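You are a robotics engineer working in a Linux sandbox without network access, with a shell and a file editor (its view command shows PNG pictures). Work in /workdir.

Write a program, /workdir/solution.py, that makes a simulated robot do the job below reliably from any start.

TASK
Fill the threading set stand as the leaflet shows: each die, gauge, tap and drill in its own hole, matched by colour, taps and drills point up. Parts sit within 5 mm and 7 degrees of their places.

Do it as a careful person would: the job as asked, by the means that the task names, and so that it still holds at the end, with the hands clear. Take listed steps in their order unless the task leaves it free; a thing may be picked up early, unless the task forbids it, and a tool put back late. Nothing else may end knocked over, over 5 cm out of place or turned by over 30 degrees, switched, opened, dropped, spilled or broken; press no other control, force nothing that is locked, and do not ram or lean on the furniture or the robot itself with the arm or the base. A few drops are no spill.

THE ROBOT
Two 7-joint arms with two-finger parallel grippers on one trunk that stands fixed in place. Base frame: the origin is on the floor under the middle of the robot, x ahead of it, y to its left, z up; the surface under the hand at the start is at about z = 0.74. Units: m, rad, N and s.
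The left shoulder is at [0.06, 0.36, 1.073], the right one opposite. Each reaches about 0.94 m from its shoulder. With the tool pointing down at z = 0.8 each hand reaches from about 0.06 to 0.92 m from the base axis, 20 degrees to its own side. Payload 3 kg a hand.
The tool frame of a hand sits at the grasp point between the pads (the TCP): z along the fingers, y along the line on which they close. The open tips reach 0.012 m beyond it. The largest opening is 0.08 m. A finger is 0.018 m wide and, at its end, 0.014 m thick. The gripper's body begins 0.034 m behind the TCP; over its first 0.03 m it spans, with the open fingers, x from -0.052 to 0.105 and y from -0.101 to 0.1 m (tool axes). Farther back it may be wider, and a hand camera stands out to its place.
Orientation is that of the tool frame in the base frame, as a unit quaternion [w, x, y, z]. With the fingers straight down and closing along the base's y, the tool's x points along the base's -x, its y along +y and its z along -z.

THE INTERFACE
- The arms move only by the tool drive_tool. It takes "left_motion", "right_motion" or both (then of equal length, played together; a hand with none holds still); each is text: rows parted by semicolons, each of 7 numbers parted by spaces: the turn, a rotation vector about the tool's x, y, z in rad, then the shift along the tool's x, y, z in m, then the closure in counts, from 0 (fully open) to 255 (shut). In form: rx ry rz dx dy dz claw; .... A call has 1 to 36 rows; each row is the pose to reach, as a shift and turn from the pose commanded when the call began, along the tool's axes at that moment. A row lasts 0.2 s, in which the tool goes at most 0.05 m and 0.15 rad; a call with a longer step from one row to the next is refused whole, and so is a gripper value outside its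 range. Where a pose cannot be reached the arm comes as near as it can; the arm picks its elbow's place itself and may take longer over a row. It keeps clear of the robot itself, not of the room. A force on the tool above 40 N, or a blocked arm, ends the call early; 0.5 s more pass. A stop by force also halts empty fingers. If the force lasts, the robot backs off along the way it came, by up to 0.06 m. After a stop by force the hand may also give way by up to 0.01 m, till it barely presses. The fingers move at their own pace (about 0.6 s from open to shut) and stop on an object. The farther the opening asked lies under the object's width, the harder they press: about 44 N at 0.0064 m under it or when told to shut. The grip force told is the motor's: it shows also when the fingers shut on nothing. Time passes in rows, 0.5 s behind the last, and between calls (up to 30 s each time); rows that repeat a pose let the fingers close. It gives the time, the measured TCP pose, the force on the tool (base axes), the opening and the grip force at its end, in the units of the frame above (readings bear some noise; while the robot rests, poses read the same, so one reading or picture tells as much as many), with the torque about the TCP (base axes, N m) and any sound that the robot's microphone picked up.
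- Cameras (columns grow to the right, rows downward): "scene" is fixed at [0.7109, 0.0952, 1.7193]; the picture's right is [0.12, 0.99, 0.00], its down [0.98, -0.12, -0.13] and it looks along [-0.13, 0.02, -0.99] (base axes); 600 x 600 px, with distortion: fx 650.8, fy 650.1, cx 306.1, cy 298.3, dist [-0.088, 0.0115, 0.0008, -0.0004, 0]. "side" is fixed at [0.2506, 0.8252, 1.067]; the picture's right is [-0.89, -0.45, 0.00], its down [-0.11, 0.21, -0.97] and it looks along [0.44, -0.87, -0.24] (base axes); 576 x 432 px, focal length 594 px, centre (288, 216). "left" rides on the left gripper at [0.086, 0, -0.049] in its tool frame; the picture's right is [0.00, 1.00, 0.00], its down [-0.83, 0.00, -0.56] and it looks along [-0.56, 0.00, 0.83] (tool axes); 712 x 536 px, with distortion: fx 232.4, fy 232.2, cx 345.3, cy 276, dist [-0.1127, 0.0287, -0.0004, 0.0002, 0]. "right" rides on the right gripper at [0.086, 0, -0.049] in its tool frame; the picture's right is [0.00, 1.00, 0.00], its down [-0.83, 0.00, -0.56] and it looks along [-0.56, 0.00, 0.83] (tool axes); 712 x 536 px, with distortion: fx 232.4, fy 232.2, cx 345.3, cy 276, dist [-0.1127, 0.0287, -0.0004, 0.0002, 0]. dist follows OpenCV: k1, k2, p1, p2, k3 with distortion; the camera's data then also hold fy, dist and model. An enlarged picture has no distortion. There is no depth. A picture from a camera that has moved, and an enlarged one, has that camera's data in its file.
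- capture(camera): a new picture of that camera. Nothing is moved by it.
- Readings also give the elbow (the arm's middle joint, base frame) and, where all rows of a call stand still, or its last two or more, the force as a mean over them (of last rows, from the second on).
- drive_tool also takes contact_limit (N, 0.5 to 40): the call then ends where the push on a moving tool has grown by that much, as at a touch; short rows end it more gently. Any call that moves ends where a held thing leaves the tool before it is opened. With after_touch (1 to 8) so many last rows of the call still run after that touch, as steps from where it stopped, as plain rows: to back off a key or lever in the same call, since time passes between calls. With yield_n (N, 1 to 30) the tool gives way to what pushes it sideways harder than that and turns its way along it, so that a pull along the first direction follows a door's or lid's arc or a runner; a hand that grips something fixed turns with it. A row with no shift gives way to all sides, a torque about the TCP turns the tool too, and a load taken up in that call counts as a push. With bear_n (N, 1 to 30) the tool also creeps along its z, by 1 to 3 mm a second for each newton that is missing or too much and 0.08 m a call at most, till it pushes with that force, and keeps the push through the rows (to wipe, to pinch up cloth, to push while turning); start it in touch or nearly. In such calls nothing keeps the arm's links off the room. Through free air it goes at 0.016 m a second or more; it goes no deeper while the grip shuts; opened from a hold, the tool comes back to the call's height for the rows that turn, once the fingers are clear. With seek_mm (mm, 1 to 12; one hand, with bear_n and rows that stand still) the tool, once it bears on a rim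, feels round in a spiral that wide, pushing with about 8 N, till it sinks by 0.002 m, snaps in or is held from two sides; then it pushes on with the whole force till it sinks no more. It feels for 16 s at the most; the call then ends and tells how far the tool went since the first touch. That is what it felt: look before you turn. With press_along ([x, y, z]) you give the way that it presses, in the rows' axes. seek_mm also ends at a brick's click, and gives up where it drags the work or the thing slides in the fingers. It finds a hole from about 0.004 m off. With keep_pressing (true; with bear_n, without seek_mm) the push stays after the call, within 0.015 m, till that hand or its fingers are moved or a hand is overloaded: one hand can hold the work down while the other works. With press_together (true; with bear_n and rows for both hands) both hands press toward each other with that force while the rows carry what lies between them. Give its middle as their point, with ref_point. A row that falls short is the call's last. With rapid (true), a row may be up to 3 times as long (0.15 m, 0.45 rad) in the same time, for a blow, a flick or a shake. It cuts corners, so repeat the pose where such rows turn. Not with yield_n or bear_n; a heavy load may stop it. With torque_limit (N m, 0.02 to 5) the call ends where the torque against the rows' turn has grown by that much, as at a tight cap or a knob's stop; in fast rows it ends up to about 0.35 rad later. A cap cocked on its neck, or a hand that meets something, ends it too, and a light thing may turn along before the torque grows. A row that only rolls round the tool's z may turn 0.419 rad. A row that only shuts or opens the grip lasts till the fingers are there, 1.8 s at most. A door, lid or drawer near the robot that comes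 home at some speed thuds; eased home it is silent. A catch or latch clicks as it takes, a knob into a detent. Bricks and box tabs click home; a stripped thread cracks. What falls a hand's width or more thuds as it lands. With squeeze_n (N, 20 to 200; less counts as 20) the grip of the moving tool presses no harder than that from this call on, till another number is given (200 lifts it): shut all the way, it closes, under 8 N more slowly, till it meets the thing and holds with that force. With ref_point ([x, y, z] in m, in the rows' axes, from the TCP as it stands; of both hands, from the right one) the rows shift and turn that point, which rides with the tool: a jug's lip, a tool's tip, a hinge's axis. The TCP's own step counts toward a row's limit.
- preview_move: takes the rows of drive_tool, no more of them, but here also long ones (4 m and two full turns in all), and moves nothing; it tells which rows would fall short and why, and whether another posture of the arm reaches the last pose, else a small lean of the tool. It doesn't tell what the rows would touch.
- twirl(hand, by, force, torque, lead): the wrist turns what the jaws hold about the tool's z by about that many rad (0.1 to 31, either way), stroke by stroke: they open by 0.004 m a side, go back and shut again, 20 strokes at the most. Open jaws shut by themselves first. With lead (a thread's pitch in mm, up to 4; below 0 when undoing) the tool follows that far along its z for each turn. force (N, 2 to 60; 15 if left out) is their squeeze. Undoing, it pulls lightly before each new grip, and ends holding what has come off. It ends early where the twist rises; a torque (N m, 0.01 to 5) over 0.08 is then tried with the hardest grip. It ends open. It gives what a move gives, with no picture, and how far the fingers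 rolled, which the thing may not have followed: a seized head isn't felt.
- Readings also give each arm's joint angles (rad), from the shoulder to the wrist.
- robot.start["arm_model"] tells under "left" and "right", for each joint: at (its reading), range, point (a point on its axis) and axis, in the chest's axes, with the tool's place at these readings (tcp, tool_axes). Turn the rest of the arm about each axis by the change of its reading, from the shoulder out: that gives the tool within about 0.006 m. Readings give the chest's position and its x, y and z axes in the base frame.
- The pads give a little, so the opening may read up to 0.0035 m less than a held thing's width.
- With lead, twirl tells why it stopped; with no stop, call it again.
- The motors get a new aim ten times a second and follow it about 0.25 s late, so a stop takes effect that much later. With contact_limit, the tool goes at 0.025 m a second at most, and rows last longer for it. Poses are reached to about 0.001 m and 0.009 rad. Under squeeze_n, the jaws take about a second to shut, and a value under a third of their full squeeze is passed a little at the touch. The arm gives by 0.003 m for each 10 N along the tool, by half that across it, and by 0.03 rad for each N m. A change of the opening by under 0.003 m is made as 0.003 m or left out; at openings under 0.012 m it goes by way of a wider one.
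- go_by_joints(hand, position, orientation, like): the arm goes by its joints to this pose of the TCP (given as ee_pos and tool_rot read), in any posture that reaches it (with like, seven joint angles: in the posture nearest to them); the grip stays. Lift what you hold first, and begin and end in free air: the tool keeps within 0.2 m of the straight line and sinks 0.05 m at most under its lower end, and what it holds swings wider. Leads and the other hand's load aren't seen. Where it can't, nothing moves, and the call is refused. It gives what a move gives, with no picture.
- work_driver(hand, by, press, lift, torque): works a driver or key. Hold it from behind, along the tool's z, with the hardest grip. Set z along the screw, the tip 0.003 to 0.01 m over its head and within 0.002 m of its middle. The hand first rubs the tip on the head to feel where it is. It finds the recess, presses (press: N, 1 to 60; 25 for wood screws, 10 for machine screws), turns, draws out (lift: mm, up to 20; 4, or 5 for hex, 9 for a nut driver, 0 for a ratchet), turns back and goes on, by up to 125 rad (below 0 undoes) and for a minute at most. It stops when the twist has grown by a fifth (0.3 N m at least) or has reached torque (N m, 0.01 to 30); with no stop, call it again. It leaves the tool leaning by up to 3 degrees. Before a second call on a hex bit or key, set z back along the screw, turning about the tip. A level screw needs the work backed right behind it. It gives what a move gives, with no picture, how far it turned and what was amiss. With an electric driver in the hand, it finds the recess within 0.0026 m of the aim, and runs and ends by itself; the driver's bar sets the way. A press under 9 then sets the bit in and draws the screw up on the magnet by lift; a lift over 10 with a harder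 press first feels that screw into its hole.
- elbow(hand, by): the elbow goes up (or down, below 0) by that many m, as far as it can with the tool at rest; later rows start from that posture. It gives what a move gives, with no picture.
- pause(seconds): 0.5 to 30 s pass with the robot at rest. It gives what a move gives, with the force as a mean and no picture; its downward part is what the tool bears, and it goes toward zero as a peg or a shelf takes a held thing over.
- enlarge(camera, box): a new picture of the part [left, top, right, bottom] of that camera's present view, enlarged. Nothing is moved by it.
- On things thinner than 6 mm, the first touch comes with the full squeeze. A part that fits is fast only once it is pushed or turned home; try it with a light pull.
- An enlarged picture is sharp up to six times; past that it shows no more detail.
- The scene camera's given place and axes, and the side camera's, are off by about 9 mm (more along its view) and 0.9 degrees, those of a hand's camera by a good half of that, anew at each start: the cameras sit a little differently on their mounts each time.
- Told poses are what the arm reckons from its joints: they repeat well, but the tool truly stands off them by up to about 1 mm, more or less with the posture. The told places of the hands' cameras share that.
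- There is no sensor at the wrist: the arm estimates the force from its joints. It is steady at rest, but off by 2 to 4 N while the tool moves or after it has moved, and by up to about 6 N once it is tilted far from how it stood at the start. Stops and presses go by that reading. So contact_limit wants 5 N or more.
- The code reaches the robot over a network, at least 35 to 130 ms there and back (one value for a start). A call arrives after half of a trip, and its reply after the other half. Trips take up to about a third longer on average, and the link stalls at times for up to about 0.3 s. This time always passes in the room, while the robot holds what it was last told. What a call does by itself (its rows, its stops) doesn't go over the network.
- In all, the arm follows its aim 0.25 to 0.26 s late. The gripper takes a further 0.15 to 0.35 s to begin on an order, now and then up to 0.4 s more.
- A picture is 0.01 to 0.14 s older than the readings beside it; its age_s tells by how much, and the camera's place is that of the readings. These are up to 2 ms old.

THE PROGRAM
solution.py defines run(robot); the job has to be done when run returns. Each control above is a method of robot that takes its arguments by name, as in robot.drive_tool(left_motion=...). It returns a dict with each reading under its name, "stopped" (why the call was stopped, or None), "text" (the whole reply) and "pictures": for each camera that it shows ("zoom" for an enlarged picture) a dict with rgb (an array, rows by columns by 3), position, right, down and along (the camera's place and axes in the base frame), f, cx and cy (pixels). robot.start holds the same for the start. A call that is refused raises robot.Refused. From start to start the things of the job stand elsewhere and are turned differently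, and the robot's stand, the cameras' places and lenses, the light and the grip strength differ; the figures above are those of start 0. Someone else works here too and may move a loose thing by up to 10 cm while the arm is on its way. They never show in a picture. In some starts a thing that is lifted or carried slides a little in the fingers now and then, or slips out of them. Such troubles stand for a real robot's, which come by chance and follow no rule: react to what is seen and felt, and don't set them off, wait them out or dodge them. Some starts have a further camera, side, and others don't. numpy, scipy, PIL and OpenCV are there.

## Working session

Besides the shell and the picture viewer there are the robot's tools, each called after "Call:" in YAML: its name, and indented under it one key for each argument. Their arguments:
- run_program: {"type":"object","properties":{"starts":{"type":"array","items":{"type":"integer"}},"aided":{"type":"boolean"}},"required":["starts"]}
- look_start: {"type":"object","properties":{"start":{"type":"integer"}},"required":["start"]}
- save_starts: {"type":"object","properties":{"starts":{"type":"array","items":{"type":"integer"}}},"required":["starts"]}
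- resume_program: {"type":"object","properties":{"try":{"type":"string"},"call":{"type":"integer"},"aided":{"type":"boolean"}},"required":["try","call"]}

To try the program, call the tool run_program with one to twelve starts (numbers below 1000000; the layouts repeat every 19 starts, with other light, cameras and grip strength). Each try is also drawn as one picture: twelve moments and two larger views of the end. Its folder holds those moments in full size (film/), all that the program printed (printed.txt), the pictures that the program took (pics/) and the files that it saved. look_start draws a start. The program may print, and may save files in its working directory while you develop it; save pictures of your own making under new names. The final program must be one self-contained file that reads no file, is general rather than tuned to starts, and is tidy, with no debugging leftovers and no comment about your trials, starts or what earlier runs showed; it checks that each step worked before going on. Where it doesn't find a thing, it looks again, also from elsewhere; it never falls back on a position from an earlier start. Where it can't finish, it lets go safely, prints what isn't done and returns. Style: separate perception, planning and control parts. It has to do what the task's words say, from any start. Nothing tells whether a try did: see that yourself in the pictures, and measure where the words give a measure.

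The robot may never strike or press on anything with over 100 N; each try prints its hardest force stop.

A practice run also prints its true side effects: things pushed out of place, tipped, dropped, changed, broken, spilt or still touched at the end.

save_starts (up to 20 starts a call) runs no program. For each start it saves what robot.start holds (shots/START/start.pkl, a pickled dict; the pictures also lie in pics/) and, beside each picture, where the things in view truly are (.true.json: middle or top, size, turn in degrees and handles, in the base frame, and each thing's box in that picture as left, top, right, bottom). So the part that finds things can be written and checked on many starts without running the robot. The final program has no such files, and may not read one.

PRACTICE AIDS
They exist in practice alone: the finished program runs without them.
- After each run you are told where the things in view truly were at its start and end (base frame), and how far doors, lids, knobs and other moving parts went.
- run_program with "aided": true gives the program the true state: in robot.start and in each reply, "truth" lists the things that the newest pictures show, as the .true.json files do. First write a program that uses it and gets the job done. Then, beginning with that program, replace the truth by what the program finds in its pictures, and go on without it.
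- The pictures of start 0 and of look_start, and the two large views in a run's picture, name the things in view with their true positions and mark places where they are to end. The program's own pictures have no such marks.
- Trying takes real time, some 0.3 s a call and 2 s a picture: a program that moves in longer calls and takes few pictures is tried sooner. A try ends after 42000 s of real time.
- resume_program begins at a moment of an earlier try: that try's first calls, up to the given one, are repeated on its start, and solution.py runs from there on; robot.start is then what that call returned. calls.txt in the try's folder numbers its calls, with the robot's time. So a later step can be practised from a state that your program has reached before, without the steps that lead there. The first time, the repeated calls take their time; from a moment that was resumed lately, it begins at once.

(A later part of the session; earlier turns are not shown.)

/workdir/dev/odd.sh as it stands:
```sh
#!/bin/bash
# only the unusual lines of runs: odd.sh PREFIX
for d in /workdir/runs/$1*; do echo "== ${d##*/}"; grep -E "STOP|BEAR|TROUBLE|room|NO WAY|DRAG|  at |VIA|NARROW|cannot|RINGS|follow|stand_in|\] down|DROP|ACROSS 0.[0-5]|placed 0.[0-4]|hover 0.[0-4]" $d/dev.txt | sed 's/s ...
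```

```bash
cd /workdir; for s in 117 125; do ls -la runs/027_start$s | head -20; cat runs/027_start$s/printed.txt runs/027_start$s/dev.txt | cut -c1-200; tail -3 runs/027_start$s/replies.txt | cut -c1-200; tail -2 runs/027_start$s/calls.txt; done; dmesg 2>/dev/null | tail -8; free -m; nproc; cat /sys/fs/cgroup/memory.events /sys/fs/cgroup/memory.max /sys/fs/cgroup/memory.peak 2>/dev/null; bash dev/odd.sh 027
```

```text
total 12252
drwxr-xr-x  4 agent agent     4096 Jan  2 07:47 .
drwxr-xr-x 58 agent agent     4096 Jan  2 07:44 ..
-rw-r--r--  1 agent agent     1375 Jan  1  1970 calls.txt
-rw-r--r--  1 agent agent      285 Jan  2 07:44 dev.txt
drwxr-xr-x  2 agent agent     4096 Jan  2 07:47 film
-rw-r--r--  1 agent agent  1295343 Jan  1  1970 film.png
-rw-r--r--  1 agent agent 11210575 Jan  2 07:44 log.pkl
drwxr-xr-x  2 agent agent     4096 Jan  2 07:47 pics
-rw-r--r--  1 agent agent        0 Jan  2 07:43 printed.txt
-rw-r--r--  1 agent agent     7814 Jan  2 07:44 replies.txt
-rw-r--r--  1 agent agent      200 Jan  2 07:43 solution.py
[75 85s] mount left 4 [-2.47 -0.8  -7.73 -8.56 -7.59  0.81] [-0.64  1.63  0.84 -1.23  0.64  0.92 -0.51] 0.15 [779.47 130.86 776.6 ] 1.5196
[75 85s] mount right 4 [ -0.71   5.3    1.57   4.66 -13.13   1.99] [-0.67  0.22 -0.08 -0.36 -0.86  1.    1.1 ] 0.15 [779.47 130.86 776.6 ] 1.5196
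73 enlarge {'camera': 'right', 'box': [214, 0, 498, 214]} '2.18 times; it has an f, cx and cy of its own' 
74 enlarge {'camera': 'right', 'box': [427, 0, 712, 214]} '2.19 times; it has an f, cx and cy of its own' 
75 enlarge {'camera': 'right', 'box': [249, 134, 534, 348]} '2.29 times; it has an f, cx and cy of its own' 
74 43.2 s enlarge
75 43.3 s enlarge
total 10544
drwxr-xr-x  4 agent agent    4096 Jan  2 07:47 .
drwxr-xr-x 58 agent agent    4096 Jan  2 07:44 ..
-rw-r--r--  1 agent agent    1450 Jan  1  1970 calls.txt
-rw-r--r--  1 agent agent     281 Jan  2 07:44 dev.txt
drwxr-xr-x  2 agent agent    4096 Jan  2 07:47 film
-rw-r--r--  1 agent agent 1258799 Jan  1  1970 film.png
-rw-r--r--  1 agent agent 9492538 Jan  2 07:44 log.pkl
drwxr-xr-x  2 agent agent    4096 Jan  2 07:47 pics
-rw-r--r--  1 agent agent       0 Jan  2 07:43 printed.txt
-rw-r--r--  1 agent agent    8222 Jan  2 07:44 replies.txt
-rw-r--r--  1 agent agent     200 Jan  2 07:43 solution.py
[79 91s] mount left 4 [-0.03  0.22 -9.49  2.26 -2.75  1.61] [-1.05 -1.27 -0.6   1.2  -1.17  0.59 -0.38] 0.13 [761.32 -36.61 776.6 ] -1.4317
[79 91s] mount right 4 [ 3.68 -2.38  0.47 -2.58 -1.99 -6.  ] [-0.73  1.32  1.17 -2.58  0.78  0.06 -0.34] 0.13 [761.32 -36.61 776.6 ] -1.4317
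77 enlarge {'camera': 'right', 'box': [142, 107, 427, 322]} '2.25 times; it has an f, cx and cy of its own' 
78 enlarge {'camera': 'right', 'box': [178, 0, 463, 214]} '2.18 times; it has an f, cx and cy of its own' 
79 enlarge {'camera': 'right', 'box': [427, 0, 712, 214]} '2.19 times; it has an f, cx and cy of its own' 
78 43.4 s enlarge
79 43.4 s enlarge
               total        used        free      shared  buff/cache   available
Mem:            3984         385        3245          13         589        3599
Swap:              0           0           0
2
== 027_start114
== 027_start115
== 027_start116
== 027_start117
== 027_start118
== 027_start119
== 027_start120
[139 390s] TROUBLE green die it is not seen where it was put
[659 1284s] BEAR None
== 027_start125
== 027_start132
[354 772s] leg yellow tap right 8.4 tilt -10  VIA [ 0.73 -0.13  0.75]
[395 830s] down [1.14 0.24 0.55] [-0.4 -0.5  1.1]
[527 1066s] leg blue drill right 8.3 tilt 20  VIA [ 0.73 -0.13  0.75]
[592 1197s] BEAR  2 (left hand): it sank and bears again, or is held from two sides
[650 1290s] RINGS 1 0.3
[652 1294s] stand_in left 0
[654 1297s] follow right [-0.37 -0.56  0.    0.    0.    0.07]
```

```bash
cd /workdir && ls && wc -l src/*.py && ls dev && ls runs | tail -20 && free -m
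```

```text
dev
pics
runs
shots
solution.py
src
src_c3
src_c4
src_c5
src_c6
src_c7
src_c8
start0
v
   251 src/1_model.py
   320 src/2_views.py
   421 src/3_parts.py
   497 src/4_plan.py
   198 src/5_control.py
   627 src/6_task.py
  2314 total
__pycache__
build.sh
cal0.pkl
cal11.pkl
cal18.pkl
cal27.pkl
cal29.pkl
cal3.pkl
cal36.pkl
cal4.pkl
cases
cases_b
devtools.py
dv.py
e1.py
e10.py
e11.py
e2.py
e3.py
e4.py
e5.py
e6.py
e7.py
e8.py
e9.py
ed.py
endview.py
fallen.py
final.py
held_013_start1.pkl
hook.py
kin.pkl
m1.py
m2.py
m3.py
mont.py
o1.txt
o2.txt
odd.sh
patch.py
rb.py
replay.py
showlog.py
sl.sh
sol.py
sol_old.py
t0.py
t1.py
t10.py
t11.py
t12.py
t13.py
t14.py
t15.py
t16.py
t17.py
t18.py
t19.py
t2.py
t20.py
t21.py
t22.py
t23.py
t24.py
t25.py
t26.py
t27.py
t28.py
t29.py
t3.py
t30.py
t31.py
t32.py
t33.py
t34.py
t35.py
t36.py
t37.py
t38.py
t39.py
t4.py
t40.py
t41.py
t42.py
t43.py
t44.py
t45.py
t46.py
t47.py
t48.py
t49.py
t5.py
t50.py
t51.py
t52.py
t53.py
t6.py
t7.py
t8.py
t9.py
truth.py
xb.py
024_start4
025_start102
025_start103
025_start104
025_start105
025_start107
026_start108
026_start109
026_start110
026_start111
026_start112
027_start114
027_start115
027_start116
027_start117
027_start118
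027_start119
027_start120
027_start125
027_start132
               total        used        free      shared  buff/cache   available
Mem:            3984         300        3764          13          88        3684
Swap:              0           0           0
```

```bash
cd /workdir && cat src/1_model.py src/2_views.py
```

```text
"""Fill the threading set stand: dies, then gauges, taps and drills, each into the hole of its colour.

The file has five parts: what is known of the things (model), finding them in pictures (perception),
choosing grasps and ways (planning), moving the arms (control) and the job itself (task).
"""
import contextlib
import copy
import functools
import itertools

import cv2
import numpy as np
from scipy.spatial.transform import Rotation

# ======================================================================================================
# Model: poses, and the shapes of the stand and its parts
# ======================================================================================================

MM = 1e-3
UP = np.array([0.0, 0.0, 1.0])
HANDS = ("left", "right")
COLOURS = ("yellow", "blue", "red", "green")
KINDS = ("die", "gauge", "tap", "drill")  # in the leaflet's order
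MARK, BODY, VAGUE = range(3)  # areas of a part's surface: the telling one, the less sure one, and the rest

TABLE_Z = 0.74
RACK_Z = TABLE_Z + 26 * MM
STAND_Z = TABLE_Z + 36 * MM
RING_Z = STAND_Z + 0.6 * MM  # the printed rings, where the stand's frame has its origin
STAND_HALF = np.array([0.12, 0.09])
WOOD_TINT = np.array([0.125, 0.0, -0.29])  # logarithms of red, green and blue over green
LEAFLET_SLOPE = 2.0
LEAFLET_TOP = TABLE_Z + 0.28


def unit(v):
    return v / np.maximum(np.linalg.norm(v, axis=-1, keepdims=True), 1e-12)


def turn(vector):
    return Rotation.from_rotvec(vector).as_matrix()


def about_up(angle):
    return turn(UP * angle)


def wrap(angle, period=2 * np.pi):
    return (angle + period / 2) % period - period / 2


def grid(*axes):
    return np.stack(np.meshgrid(*axes, indexing="ij"), -1).reshape(-1, len(axes))


class Pose:
    """A rigid frame: rotation matrix R and origin p."""

    def __init__(self, R=None, p=(0, 0, 0)):
        self.R = np.eye(3) if R is None else np.array(R, float)
        self.p = np.array(p, float)

    def __call__(self, points):
        return np.asarray(points) @ self.R.T + self.p

    def __matmul__(self, other):
        return Pose(self.R @ other.R, self(other.p))

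    def inverse(self):
        return Pose(self.R.T, -self.R.T @ self.p)

    def shifted(self, by):
        return Pose(self.R, self.p + by)

    def nudged(self, step):
        """This frame shifted by step[:3] and turned about its origin by step[3:], in the outer axes."""
        return Pose(turn(step[3:]) @ self.R, self.p + step[:3])

    def swung(self, vector, centre):
        """This frame turned about a point."""
        return Pose(turn(vector), centre) @ self.shifted(-centre)

    def step_to(self, other):
        return np.r_[other.p - self.p, Rotation.from_matrix(other.R @ self.R.T).as_rotvec()]

    @property
    def axis(self):
        return self.R[:, 2]

    @property
    def lean(self):
        return np.arccos(np.clip(self.R[2, 2], -1, 1))

    @property
    def yaw(self):
        return np.arctan2(self.R[1, 0], self.R[0, 0])


def axes_along(z, y):
    """The axes with this z whose y is nearest to the given one."""
    y = unit(y - z * (y @ z))
    return np.column_stack([np.cross(y, z), y, z])


def lying_pose(axis, point, height):
    """The frame of a part with this axis and a level y, whose point at that height over its foot is given."""
    return Pose(axes_along(axis, np.cross(UP, axis)), point - axis * height)


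def joint_twists(model, chest, angles):
    """For each joint of an arm: the shift and turn, at the base's origin, that one rad of it gives the hand."""
    frame, twists = chest, []
    for point, axis, at, angle in zip(model["point"], model["axis"], model["at"], angles):
        twists.append(np.r_[np.cross(frame(point), frame.R @ axis), frame.R @ axis])
        frame = frame @ Pose().swung(np.multiply(axis, angle - at), np.array(point))
    return np.array(twists)


class Calibration:
    """How a camera truly sits: the shift and turn of its mount, and how far each joint is off its reading."""

    SPREAD = np.array([6 * MM] * 3 + [0.01] * 3 + [0.0035] * 7)

    def __init__(self, mount=(0,) * 6, joints=(0,) * 7):
        self.mount, self.joints = np.array(mount, float), np.array(joints, float)

    def plus(self, step):
        return Calibration(self.mount + step[:6], self.joints + step[6:])

    def arm_error(self, twists):
        """What takes a told pose of the hand to the true one."""
        return Pose().nudged(self.joints @ twists)

    def camera_pose(self, told, twists):
        return self.arm_error(twists) @ told @ Pose().nudged(self.mount)


class Part:
    """One part of the set. Its frame has the origin at its foot and z along its axis; a gauge's flats face +-y."""

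    LENGTH = dict(die=(9, 11, 14, 18), gauge=(66, 70, 74, 78), tap=(72, 80, 89, 102), drill=(109, 117, 133, 160))
    FOOT = dict(die=(25, 30, 38, 45), gauge=(8, 10, 12, 16), tap=(8, 10, 9, 12.5), drill=(6.8, 8.5, 10.2, 14))
    HEAD = dict(die=(25, 30, 38, 45), gauge=(12, 14, 16, 20), tap=(8, 10, 12, 16), drill=(6.8, 8.5, 10.2, 14))
    ROW = dict(die=-52, gauge=-2, tap=36, drill=73)
    RACK_DEPTH = dict(die=0, gauge=20, tap=22, drill=22)
    HOLE_DEPTH = dict(die=5, gauge=20, tap=22, drill=22)

    def __init__(self, kind, colour):
        size = COLOURS.index(colour)
        self.kind, self.colour, self.name = kind, colour, f"{colour} {kind}"
        self.length = self.LENGTH[kind][size] * MM
        self.foot_radius = self.FOOT[kind][size] * MM / 2
        self.head_radius = self.HEAD[kind][size] * MM / 2
        self.rack_depth = self.RACK_DEPTH[kind] * MM
        self.hole_depth = self.HOLE_DEPTH[kind] * MM
        self.hole = np.array([-87 + 58 * size, self.ROW[kind], 0]) * MM
        self.ring_radius = self.foot_radius + 3.7 * MM
        metal = "brass" if kind == "tap" else "steel"
        self.mark, self.body, self.paint = (metal, colour, BODY) if kind == "die" else (colour, metal, MARK)
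        self.mesh = Mesh(self.profile(), self.paint)
        marked = self.mesh.centres[self.mesh.area == MARK, 2]
        self.paint_height = (marked.min() + marked.max()) / 2

    def radius_at(self, height):
        """The outer radius, a gauge's corners included."""
        wide = self.head_radius * (1.155 if self.kind == "gauge" else 1)
        return np.where(height > (20 * MM if self.kind == "gauge" else 0.6 * self.length), wide, self.foot_radius)

    def spine(self, pose):
        """Points along the axis and the radius at each."""
        heights = np.linspace(0, self.length, int(self.length / (3 * MM)) + 2)
        return pose(heights[:, None] * UP), self.radius_at(heights)

    def profile(self):
        """Rings from the foot up: height and radius in mm, the area from there on, and whether it is six-sided."""
        top, foot, head = self.length / MM, self.foot_radius / MM, self.head_radius / MM
        if self.kind == "die":
            bevel, band = 0.5 + 0.02 * top, 0.29 * top
            return [(0, 0, VAGUE), (0, 0.7 * foot, MARK), (0, 0.85 * foot, MARK), (0, foot - bevel, VAGUE),
                    (bevel, foot, BODY), (band, foot, VAGUE), (top - band, foot, BODY), (top - bevel, foot, MARK),
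                    (top, foot - bevel, MARK), (top, 0.85 * foot, MARK), (top, 0.7 * foot, VAGUE), (top, 0, VAGUE)]
        if self.kind == "gauge":
            return [(0, 0, VAGUE), (0, foot - 0.1, VAGUE), (2, foot - 0.1, BODY), (15, foot - 0.1, VAGUE),
                    (15, 0.7 * foot, VAGUE), (20, 0.7 * foot, MARK), (20, head - 1, MARK, True),
                    (21, head, MARK, True), (top - 1, head, MARK, True), (top, head - 1, MARK, True), (top, 0, MARK)]
        if self.kind == "tap":
            return [(0, 0, VAGUE), (0, foot, VAGUE), (13, foot, BODY), (24, foot, MARK), (33, foot, BODY),
                    (0.66 * top, foot, BODY), (0.68 * top, 0.93 * head, BODY), (top, 0.85 * head, BODY), (top, 0, BODY)]
        return [(0, 0, BODY), (0, foot - 0.6, BODY), (0.6, foot, BODY), (24, foot, MARK), (33, foot, BODY),
                (top - 0.6 * foot, foot, BODY), (top, 0, BODY)]


class Mesh:
    """A turned shape as small faces, with the edges between them, each listed once from either side."""

    SIDES = 36

    def __init__(self, profile, paint):
        angles = np.arange(self.SIDES) * 2 * np.pi / self.SIDES
        circle = np.c_[np.cos(angles), np.sin(angles), 0 * angles]
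        hexagon = circle / np.cos(wrap(angles - np.pi / 6, np.pi / 3))[:, None]
        rings = [((hexagon if six else circle * 1.0025) * radius + UP * z) * MM for z, radius, _, *six in profile]
        corners, areas = [], []
        for low, high, (_, _, area, *_) in zip(rings, rings[1:], profile):
            pieces = int(np.ceil(max(high[0, 2] - low[0, 2], 1e-9) / ((1.5 if area == MARK else 4) * MM)))
            corners += [low + (high - low) * k / pieces for k in range(pieces)]
            areas += [area] * pieces
        corners = np.array(corners + rings[-1:])
        beside = np.roll(corners, -1, 1)
        self.heights, self.radii = corners[:, 0, 2], np.linalg.norm(corners[..., :2], axis=2).min(1)
        self.corners = corners.reshape(-1, 3)
        self.centres = ((corners + beside)[:-1] + (corners + beside)[1:]).reshape(-1, 3) / 4
        self.normals = unit(np.cross(beside[1:] - corners[:-1], corners[1:] - beside[:-1])).reshape(-1, 3)
        self.area = np.repeat(areas, self.SIDES)
        face = np.arange(len(self.centres)).reshape(-1, self.SIDES)
        pairs = np.r_[np.c_[face[:-1].ravel(), face[1:].ravel()], np.c_[np.roll(face, 1, 1).ravel(), face.ravel()]]
        self.inner, self.outer = np.r_[pairs, pairs[:, ::-1]].T
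        starts = np.concatenate([corners[1:-1], corners[:-1]] * 2).reshape(-1, 3)
        ends = np.concatenate([beside[1:-1], corners[1:]] * 2).reshape(-1, 3)
        self.edge_points, self.edge_tangents = (starts + ends) / 2, unit(ends - starts)
        within, beyond = self.area[self.inner], self.area[self.outer]
        self.border = (within == MARK) & (beyond == BODY) | (within == paint) & (beyond != paint)
        bent = np.sum(self.normals[self.inner] * self.normals[self.outer], 1) < 0.85
        self.crease = bent & (within == MARK) & (beyond == MARK) & (self.inner < self.outer)

    def hidden(self, points, eye):
        """Which points the shape itself hides from the eye."""
        along = points[:, None] + unit(eye - points)[:, None] * np.arange(2, 40, 2)[:, None] * MM
        radius = np.interp(along[..., 2], self.heights, self.radii, left=0, right=0)
        return np.any(np.linalg.norm(along[..., :2], axis=2) < radius - 0.4 * MM, 1)

    def seen_from(self, eye):
        """Faces in sight (centres, areas), and the outline (points, tangents, way out, area within)."""
        facing = np.sum(self.normals * unit(eye - self.centres), 1)
        inner, outer = self.inner, self.outer
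        rim = (facing[inner] > 0) & (facing[outer] <= 0) & (self.area[inner] != VAGUE)
        border = self.border & (np.minimum(facing[inner], facing[outer]) > 0)
        crease = self.crease & (np.minimum(facing[inner], facing[outer]) > 0.15)
        outward = np.where(rim[:, None], self.normals[inner] + self.normals[outer],
                           self.edge_points - self.centres[inner])
        glancing = (np.abs(self.normals[inner, 2]) > 0.9) & (facing[inner] < 0.3)  # such a face looks grey
        within = np.where(crease | glancing, VAGUE, self.area[inner])
        edges = np.flatnonzero(rim | border | crease)
        edges = edges[~self.hidden(self.edge_points[edges], eye)]
        faces = np.flatnonzero((facing > 0.25) & (self.area != VAGUE))[::5]
        faces = faces[~self.hidden(self.centres[faces], eye)]
        return ((self.centres[faces], self.area[faces]),
                (self.edge_points[edges], self.edge_tangents[edges], unit(outward[edges]), within[edges]))


PARTS = [Part(kind, colour) for kind in KINDS for colour in COLOURS]


# ======================================================================================================
# Perception: pictures
# ======================================================================================================

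class View:
    """One picture with its camera's geometry and its colour maps."""

    def __init__(self, picture, twists, calibration, cast):
        self.picture, self.rgb, self.twists, self.cast = picture, picture["rgb"], twists, np.array(cast, np.float32)
        self.size = np.array(self.rgb.shape[1::-1])
        self.focal = np.array([picture["f"], picture.get("fy", picture["f"])], float)
        self.centre = np.array([picture["cx"], picture["cy"]]) - 0.5
        self.dist = np.array(picture.get("dist", np.zeros(5)), float)
        axes = np.column_stack([picture["right"], picture["down"], picture["along"]])
        self.told = Pose(Rotation.from_matrix(axes).as_matrix(), picture["position"])
        self.pose = calibration.camera_pose(self.told, twists)
        self._maps = {}

    def project(self, points, pose=None):
        """Pixels of points; those behind the camera or far outside its view land off the picture."""
        pose = pose or self.pose
        local = (np.asarray(points) - pose.p) @ pose.R
        depth = np.maximum(local[..., 2], 1e-4)
        x, y = local[..., 0] / depth, local[..., 1] / depth
        if self.dist.any():
            k1, k2, p1, p2, _ = self.dist
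            r2 = np.minimum(x * x + y * y, 6.0)
            gain = 1 + r2 * (k1 + k2 * r2)
            x, y = (x * gain + 2 * p1 * x * y + p2 * (r2 + 2 * x * x),
                    y * gain + 2 * p2 * x * y + p1 * (r2 + 2 * y * y))
        return np.stack([x, y], -1) * self.focal + self.centre

    def rays(self, pixels):
        matrix = np.array([[self.focal[0], 0, self.centre[0]], [0, self.focal[1], self.centre[1]], [0, 0, 1]])
        flat = cv2.undistortPoints(np.array(pixels, float).reshape(-1, 1, 2), matrix, self.dist)[:, 0]
        return unit(np.c_[flat, np.ones(len(flat))]) @ self.pose.R.T

    def on_level(self, pixels, z):
        rays = self.rays(pixels)
        return self.pose.p + rays * (z - self.pose.p[2]) / rays[:, 2:]

    def inside(self, pixels, border=2):
        return np.all((pixels >= border) & (pixels <= self.size - 1 - border), -1)

    def pixels_per_metre(self, point):
        return self.focal[0] / max((point - self.pose.p) @ self.pose.axis, 0.01)

    def map(self, name):
        """In thousandths: 'log' is the picture's logarithm; a colour's name gives how strongly each pixel has it."""
        if name not in self._maps:
            if name == "log":
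                result = np.log(cv2.GaussianBlur(self.rgb.astype(np.float32), (0, 0), 0.7) + 14) - self.cast
            else:
                log = self.map("log") * np.float32(1e-3)
                result = colour_strength(log, name) * (self.glint(log) if name == "brass" else 1)
            self._maps[name] = np.int16(result * 1000)
        return self._maps[name]

    def glint(self, log):
        """How much the brightness varies within a few mm, which is all that tells brass from shaded wood."""
        distance = max(self.pose.p[2] - STAND_Z, 0.1) / max(-self.pose.axis[2], 0.5)
        window = np.ones((2 * int(np.clip(1.5 * MM * self.focal[0] / distance + 0.5, 1, 15)) + 1,) * 2)
        return ramp(cv2.morphologyEx(log[..., 1], cv2.MORPH_GRADIENT, window), 0.15, 0.45)

    def sample(self, name, pixels):
        """A map's values at any array of pixels; zero off the picture."""
        flat = np.clip(pixels, -9, 9999).reshape(-1, 2)
        count, width = len(flat), 1024
        padded = np.zeros(((count // width + 1) * width, 2), np.float32)
        padded[:count] = flat
        image = self.map(name)
        values = cv2.remap(image, padded.reshape(-1, width, 2), None, cv2.INTER_LINEAR) * np.float32(1e-3)
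        return values.reshape((-1,) + image.shape[2:])[:count].reshape(pixels.shape[:-1] + image.shape[2:])


def ramp(value, zero, one):
    return np.clip((value - zero) / (one - zero), 0, 1)


def colour_strength(log, colour):
    """Zero on wood. For the four colours near one on the stand's printed rings and more on the parts."""
    r, g, b = log[..., 0], log[..., 1], log[..., 2]
    if colour == "steel":
        return 1.25 * ramp(g - b, 0.29, 0.19) * ramp(g - b, -0.3, -0.2) * ramp(np.abs(r - g - 0.05), 0.2, 0.13)
    if colour == "brass":
        return 1.25 * ramp(g - b, 0.08, 0.18) * ramp(g - b, 0.9, 0.7) * ramp(np.abs(r - g - 0.08), 0.22, 0.14)
    if colour == "red":
        strength = (r - np.maximum(g, b) - 0.3) / 0.45
    elif colour == "green":
        strength = (g - np.maximum(r, b) + 0.05) / 0.45
    elif colour == "blue":
        strength = (b - np.maximum(r, g) + 0.03) / 0.45
    else:
        strength = (g - b - 0.38 - 3 * np.maximum(np.abs(r - g - 0.2) - 0.25, 0)) / 0.5
    return np.maximum(strength, 0)


def colour_cast(view, stand):
    """The camera's colour cast, from how the stand's bare wood looks in one of its views."""
    pixels = view.project(stand(grid(np.arange(-0.1, 0.1, 0.004), np.arange(-0.08, 0.08, 0.004), [0])))
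    log = view.sample("log", pixels[view.inside(pixels)]) + view.cast
    return np.median(log - log[:, 1:2], 0) - WOOD_TINT


def peak(profiles, offsets):
    """Place (between the samples) and height of each row's highest point."""
    rows = np.arange(len(profiles))
    best = np.clip(profiles.argmax(1), 1, profiles.shape[1] - 2)
    before, top, after = profiles[rows, best - 1], profiles[rows, best], profiles[rows, best + 1]
    fraction = np.clip(0.5 * (before - after) / np.minimum(before - 2 * top + after, -1e-9), -1, 1)
    interior = top >= np.maximum(before, after)
    return offsets[best] + fraction * (offsets[1] - offsets[0]), top * interior


def across(view, pose, outline):
    """Pixels of an outline's points, its outward normals in the picture, and how many pixels a mm outward makes."""
    points, tangents, outward = outline[:3]
    pixels = view.project(pose(points))
    normals = unit(view.project(pose(points + tangents * 1e-5)) - pixels)[:, ::-1] * [-1, 1]
    per_mm = np.sum((view.project(pose(points + outward * 0.1 * MM)) - pixels) * normals, 1) * 10
    return pixels, normals * np.where(per_mm < 0, -1, 1)[:, None], np.abs(per_mm)


def contrast_across(view, colour, pixels, side):
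    """How much of a colour ends at these pixels going outward or, with no colour, how much anything changes."""
    inner, outer = (view.sample(colour or "log", pixels + sign * side) for sign in (-1, 1))
    if colour:
        return np.minimum(inner, 2.5) - np.minimum(outer, 2.5)
    change = inner - outer
    brightness = change.mean(-1)
    return np.hypot(brightness, 2 * np.linalg.norm(change - brightness[..., None], axis=-1))


class Edges:
    """The edges in one view that lie nearest, within reach, to an outline at a given pose."""

    def __init__(self, view, pose, outline, colour, reach, contrast):
        pixels, normals, per_mm = across(view, pose, outline)
        offsets = np.linspace(-1, 1, 25)
        span = np.maximum(per_mm * reach / MM, 2.5)
        line = pixels[:, None] + (span[:, None] * offsets)[..., None] * normals[:, None]
        side = normals[:, None] * np.maximum(np.clip(0.5 * per_mm, 0.8, 1.5), span / 16)[:, None, None]
        offset, height = peak(contrast_across(view, colour, line, side) * (1 - 0.4 * offsets ** 2), offsets)
        good = (height > contrast) & (per_mm > 0.7) & view.inside(line[:, [0, -1]]).all(1)
        self.view, self.points, self.normals = view, outline[0][good], normals[good]
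        self.pixels = (pixels + (offset * span)[:, None] * normals)[good]

    def residuals(self, pose):
        """Distances in pixels from the found edges to the outline."""
        return np.sum((self.view.project(pose(self.points)) - self.pixels) * self.normals, 1)

    def misfit(self, pose, noise, bias):
        """The residuals over their noise. Neighbours err alike, and all may lie in or out by a common bias."""
        residuals, count = self.residuals(pose), max(len(self.points), 1)
        noise *= np.sqrt(max(count / 40, 1))
        kept = 1 / np.sqrt(1 + count * (bias / noise) ** 2)
        return (residuals - (1 - kept) * residuals.sum() / count) / noise


def robust_solve(residuals, start, sigma, rounds=4):
    """Gauss-Newton with outliers weighed down and a prior of zero +- sigma; gives the solution and its covariance."""
    x, sigma = np.array(start, float), np.asarray(sigma, float)
    for _ in range(rounds):
        r = residuals(x)
        slopes = np.column_stack([(residuals(x + step) - r) / 1e-6 for step in np.eye(len(x)) * 1e-6])
        weighted = slopes.T / (1 + (r / 2) ** 2)
        information = weighted @ slopes + np.diag(sigma ** -2)
        x = x - np.linalg.solve(information, weighted @ r + x / sigma ** 2)
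    return x, np.linalg.inv(information)


# ======================================================================================================
# Perception: the stand
# ======================================================================================================

def search_stand(view, centre, half, yaws, cell=1.5 * MM):
    """Rough pose of the stand's top, by matching its sixteen rings against the view laid flat, and a 0..1 score."""
    margin = 0.14
    xs, ys = (np.arange(c - h - margin, c + h + margin, cell) for c, h in zip(centre, half))
    pixels = view.project(grid(xs, ys, [RING_Z])).reshape(len(xs), len(ys), 2)
    painted = {colour: np.minimum(view.sample(colour, pixels), 0.6) / 0.6 for colour in COLOURS}
    distance = np.hypot(*np.mgrid[-24:25, -24:25]) * cell
    responses = []
    for part in PARTS:
        ring = np.abs(distance - part.ring_radius + 1.3 * MM) < 1.1 * MM
        around = np.abs(distance - part.ring_radius - 3 * MM) < 1.1 * MM
        kernel = (ring / ring.sum() - around / around.sum()).astype(np.float32)
        response = cv2.filter2D(painted[part.colour], -1, kernel)
        responses.append(cv2.GaussianBlur(cv2.dilate(np.maximum(response, 0), np.ones((3, 3))), (0, 0), 1))
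    edge = int(margin / cell)
    rows, columns = len(xs) - 2 * edge, len(ys) - 2 * edge
    best = (-1.0, None)
    for yaw in yaws:
        total = np.zeros((rows, columns), np.float32)
        for part, response in zip(PARTS, responses):
            i, j = np.round((about_up(yaw) @ part.hole)[:2] / cell).astype(int) + edge
            total += response[i:i + rows, j:j + columns]
        i, j = np.unravel_index(total.argmax(), total.shape)
        if total[i, j] / len(PARTS) > best[0]:
            best = (total[i, j] / len(PARTS), Pose(about_up(yaw), [xs[i + edge], ys[j + edge], RING_Z]))
    return best[1], best[0]


def ring_edges(view, stand, reach):
    """The outer edges of the sixteen rings, one Edges each."""
    found = []
    for part in PARTS:
        angles = np.linspace(0, 2 * np.pi, 48 if part.kind == "die" else 24, endpoint=False)
        outward = np.c_[np.cos(angles), np.sin(angles), 0 * angles]
        outline = (part.hole + part.ring_radius * outward, np.cross(UP, outward), outward)
        found.append(Edges(view, stand, outline, part.colour, reach, contrast=0.2))
    return found


def fit_stand(views, guess, known):
    """The stand's pose as views from one place show it, and how many rings agree with it."""
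    sigma = [2 * MM, 2 * MM, 1 * MM, 0.004, 0.004, 0.006] if known else [10 * MM, 10 * MM, 20 * MM, 0.02, 0.02, 0.05]
    step, rings = np.zeros(6), []
    for reach, noise in ((3 * MM, 3.0), (2 * MM, 1.5), (1.2 * MM, 0.7), (0.8 * MM, 0.4)):
        rings = [ring for view in views for ring in ring_edges(view, guess.nudged(step), reach)]
        step, _ = robust_solve(
            lambda x: np.concatenate([ring.residuals(guess.nudged(x)) for ring in rings]) / noise, step, sigma)
    stand = guess.nudged(step)
    matched = np.array([np.sum(np.abs(ring.residuals(stand)) < 1) >= 9 for ring in rings])
    return stand, int(matched.reshape(len(views), -1).any(0).sum())


def calibrate(sightings, calibrations, guess):
    """Better calibrations of both hands' cameras, the stand's pose, and the worst miss that remains.
    Each hand has a list of sightings: a view, and the stand's pose in that view's camera frame."""
    def unpack(x):
        return (guess.nudged(np.r_[x[:2], 0, 0, 0, x[2]]),
                {hand: calibrations[hand].plus(step) for hand, step in zip(HANDS, x[3:].reshape(2, -1))})

    def misses(x):
        stand, tried = unpack(x)
        return np.array([stand.step_to(tried[hand].camera_pose(view.told, view.twists) @ seen)
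                         for hand in HANDS for view, seen in sightings[hand]])

    sigma, noise = np.r_[0.05, 0.05, 0.1, np.tile(Calibration.SPREAD, 2)], [0.25 * MM] * 3 + [0.001] * 3
    x, _ = robust_solve(lambda x: (misses(x) / noise).ravel(), np.zeros(len(sigma)), sigma, rounds=25)
    return *unpack(x), np.abs(misses(x)[:, :3]).max()


def level(stand):
    """A pose of the stand with its tilt and height put right."""
    return Pose(about_up(stand.yaw), [stand.p[0], stand.p[1], RING_Z])


# ======================================================================================================
# Perception: the surroundings
# ======================================================================================================

CELL = 2 * MM
MAP_X, MAP_Y = np.arange(0.1, 1.2, CELL), np.arange(-0.8, 0.8, CELL)
MAP_POINTS = grid(MAP_X, MAP_Y, [TABLE_Z]).reshape(len(MAP_X), len(MAP_Y), 3)


def cell_of(points):
    i = np.clip(np.rint((points[..., 0] - MAP_X[0]) / CELL).astype(int), 0, len(MAP_X) - 1)
    j = np.clip(np.rint((points[..., 1] - MAP_Y[0]) / CELL).astype(int), 0, len(MAP_Y) - 1)
    return i, j


def disc(radius):
    size = 2 * int(round(radius / CELL)) + 1
    return cv2.getStructuringElement(cv2.MORPH_ELLIPSE, (size, size))


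def room_in(free):
    """How far each cell of the map is from one that is not free."""
    return cv2.distanceTransform(free.astype(np.uint8), cv2.DIST_L2, 5) * CELL


def find_leaflet(view, stand):
    """Frame on the line behind the stand where the white leaflet meets the table; its x points away."""
    ahead, skew = grid(np.arange(0.08, 0.5, CELL), np.radians(np.arange(-15, 16))).T[:, :, None]
    along = np.linspace(-0.15, 0.15, 40)

    def whiteness(offset):
        x = stand.p[0] + ahead + offset - np.tan(skew) * along
        points = np.stack(np.broadcast_arrays(x, stand.p[1] + along, TABLE_Z), -1)
        return view.sample("log", view.project(points))[..., 2]

    score = np.clip(whiteness(3 * MM) - np.maximum(whiteness(-3 * MM), whiteness(-12 * MM)), -0.3, 0.3).mean(1)
    nearest = ahead[score >= 0.75 * score.max(), 0].min()
    best = np.argmax(score * (ahead[:, 0] < nearest + 15 * MM))
    return Pose(about_up(skew[best, 0]), [stand.p[0] + ahead[best, 0], stand.p[1], TABLE_Z])


def map_clutter(view, stand):
    """Where the view shows something other than bare table or the stand; things as small as the parts are left out."""
    log = view.sample("log", view.project(MAP_POINTS))
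    tint = log - log[..., 1:2] - WOOD_TINT
    wood = (np.abs(tint[..., 0]) < 0.06) & (np.abs(tint[..., 2] + 0.02) < 0.15) & (log[..., 1] > 0)
    other = cv2.medianBlur((~wood & ~covered_by_stand(stand, 20 * MM)).astype(np.uint8), 9)
    return cv2.morphologyEx(other, cv2.MORPH_OPEN, disc(24 * MM)) > 0


def map_racks(slots):
    """Where the racks are, from the places of the parts that stand in them."""
    mask = np.zeros(MAP_POINTS.shape[:2], np.uint8)
    if not len(slots):
        return mask > 0
    cells = np.column_stack(cell_of(np.array(slots))[::-1])
    for cell in cells:
        cv2.circle(mask, (int(cell[0]), int(cell[1])), int(70 * MM / CELL), 1, -1)
    count, labels = cv2.connectedComponents(mask)
    mask[:] = 0
    for label in range(1, count):
        middle, size, angle = cv2.minAreaRect(cells[labels[cells[:, 1], cells[:, 0]] == label].astype(np.float32))
        size = np.array(size) + 49 * MM / CELL
        cv2.fillConvexPoly(mask, np.int32(np.rint(cv2.boxPoints((middle, tuple(size), angle)))), 1)
    return mask > 0


def covered_by_stand(stand, margin=0.0):
    return (np.abs(stand.inverse()(MAP_POINTS)[..., :2]) < STAND_HALF + margin).all(-1)
```

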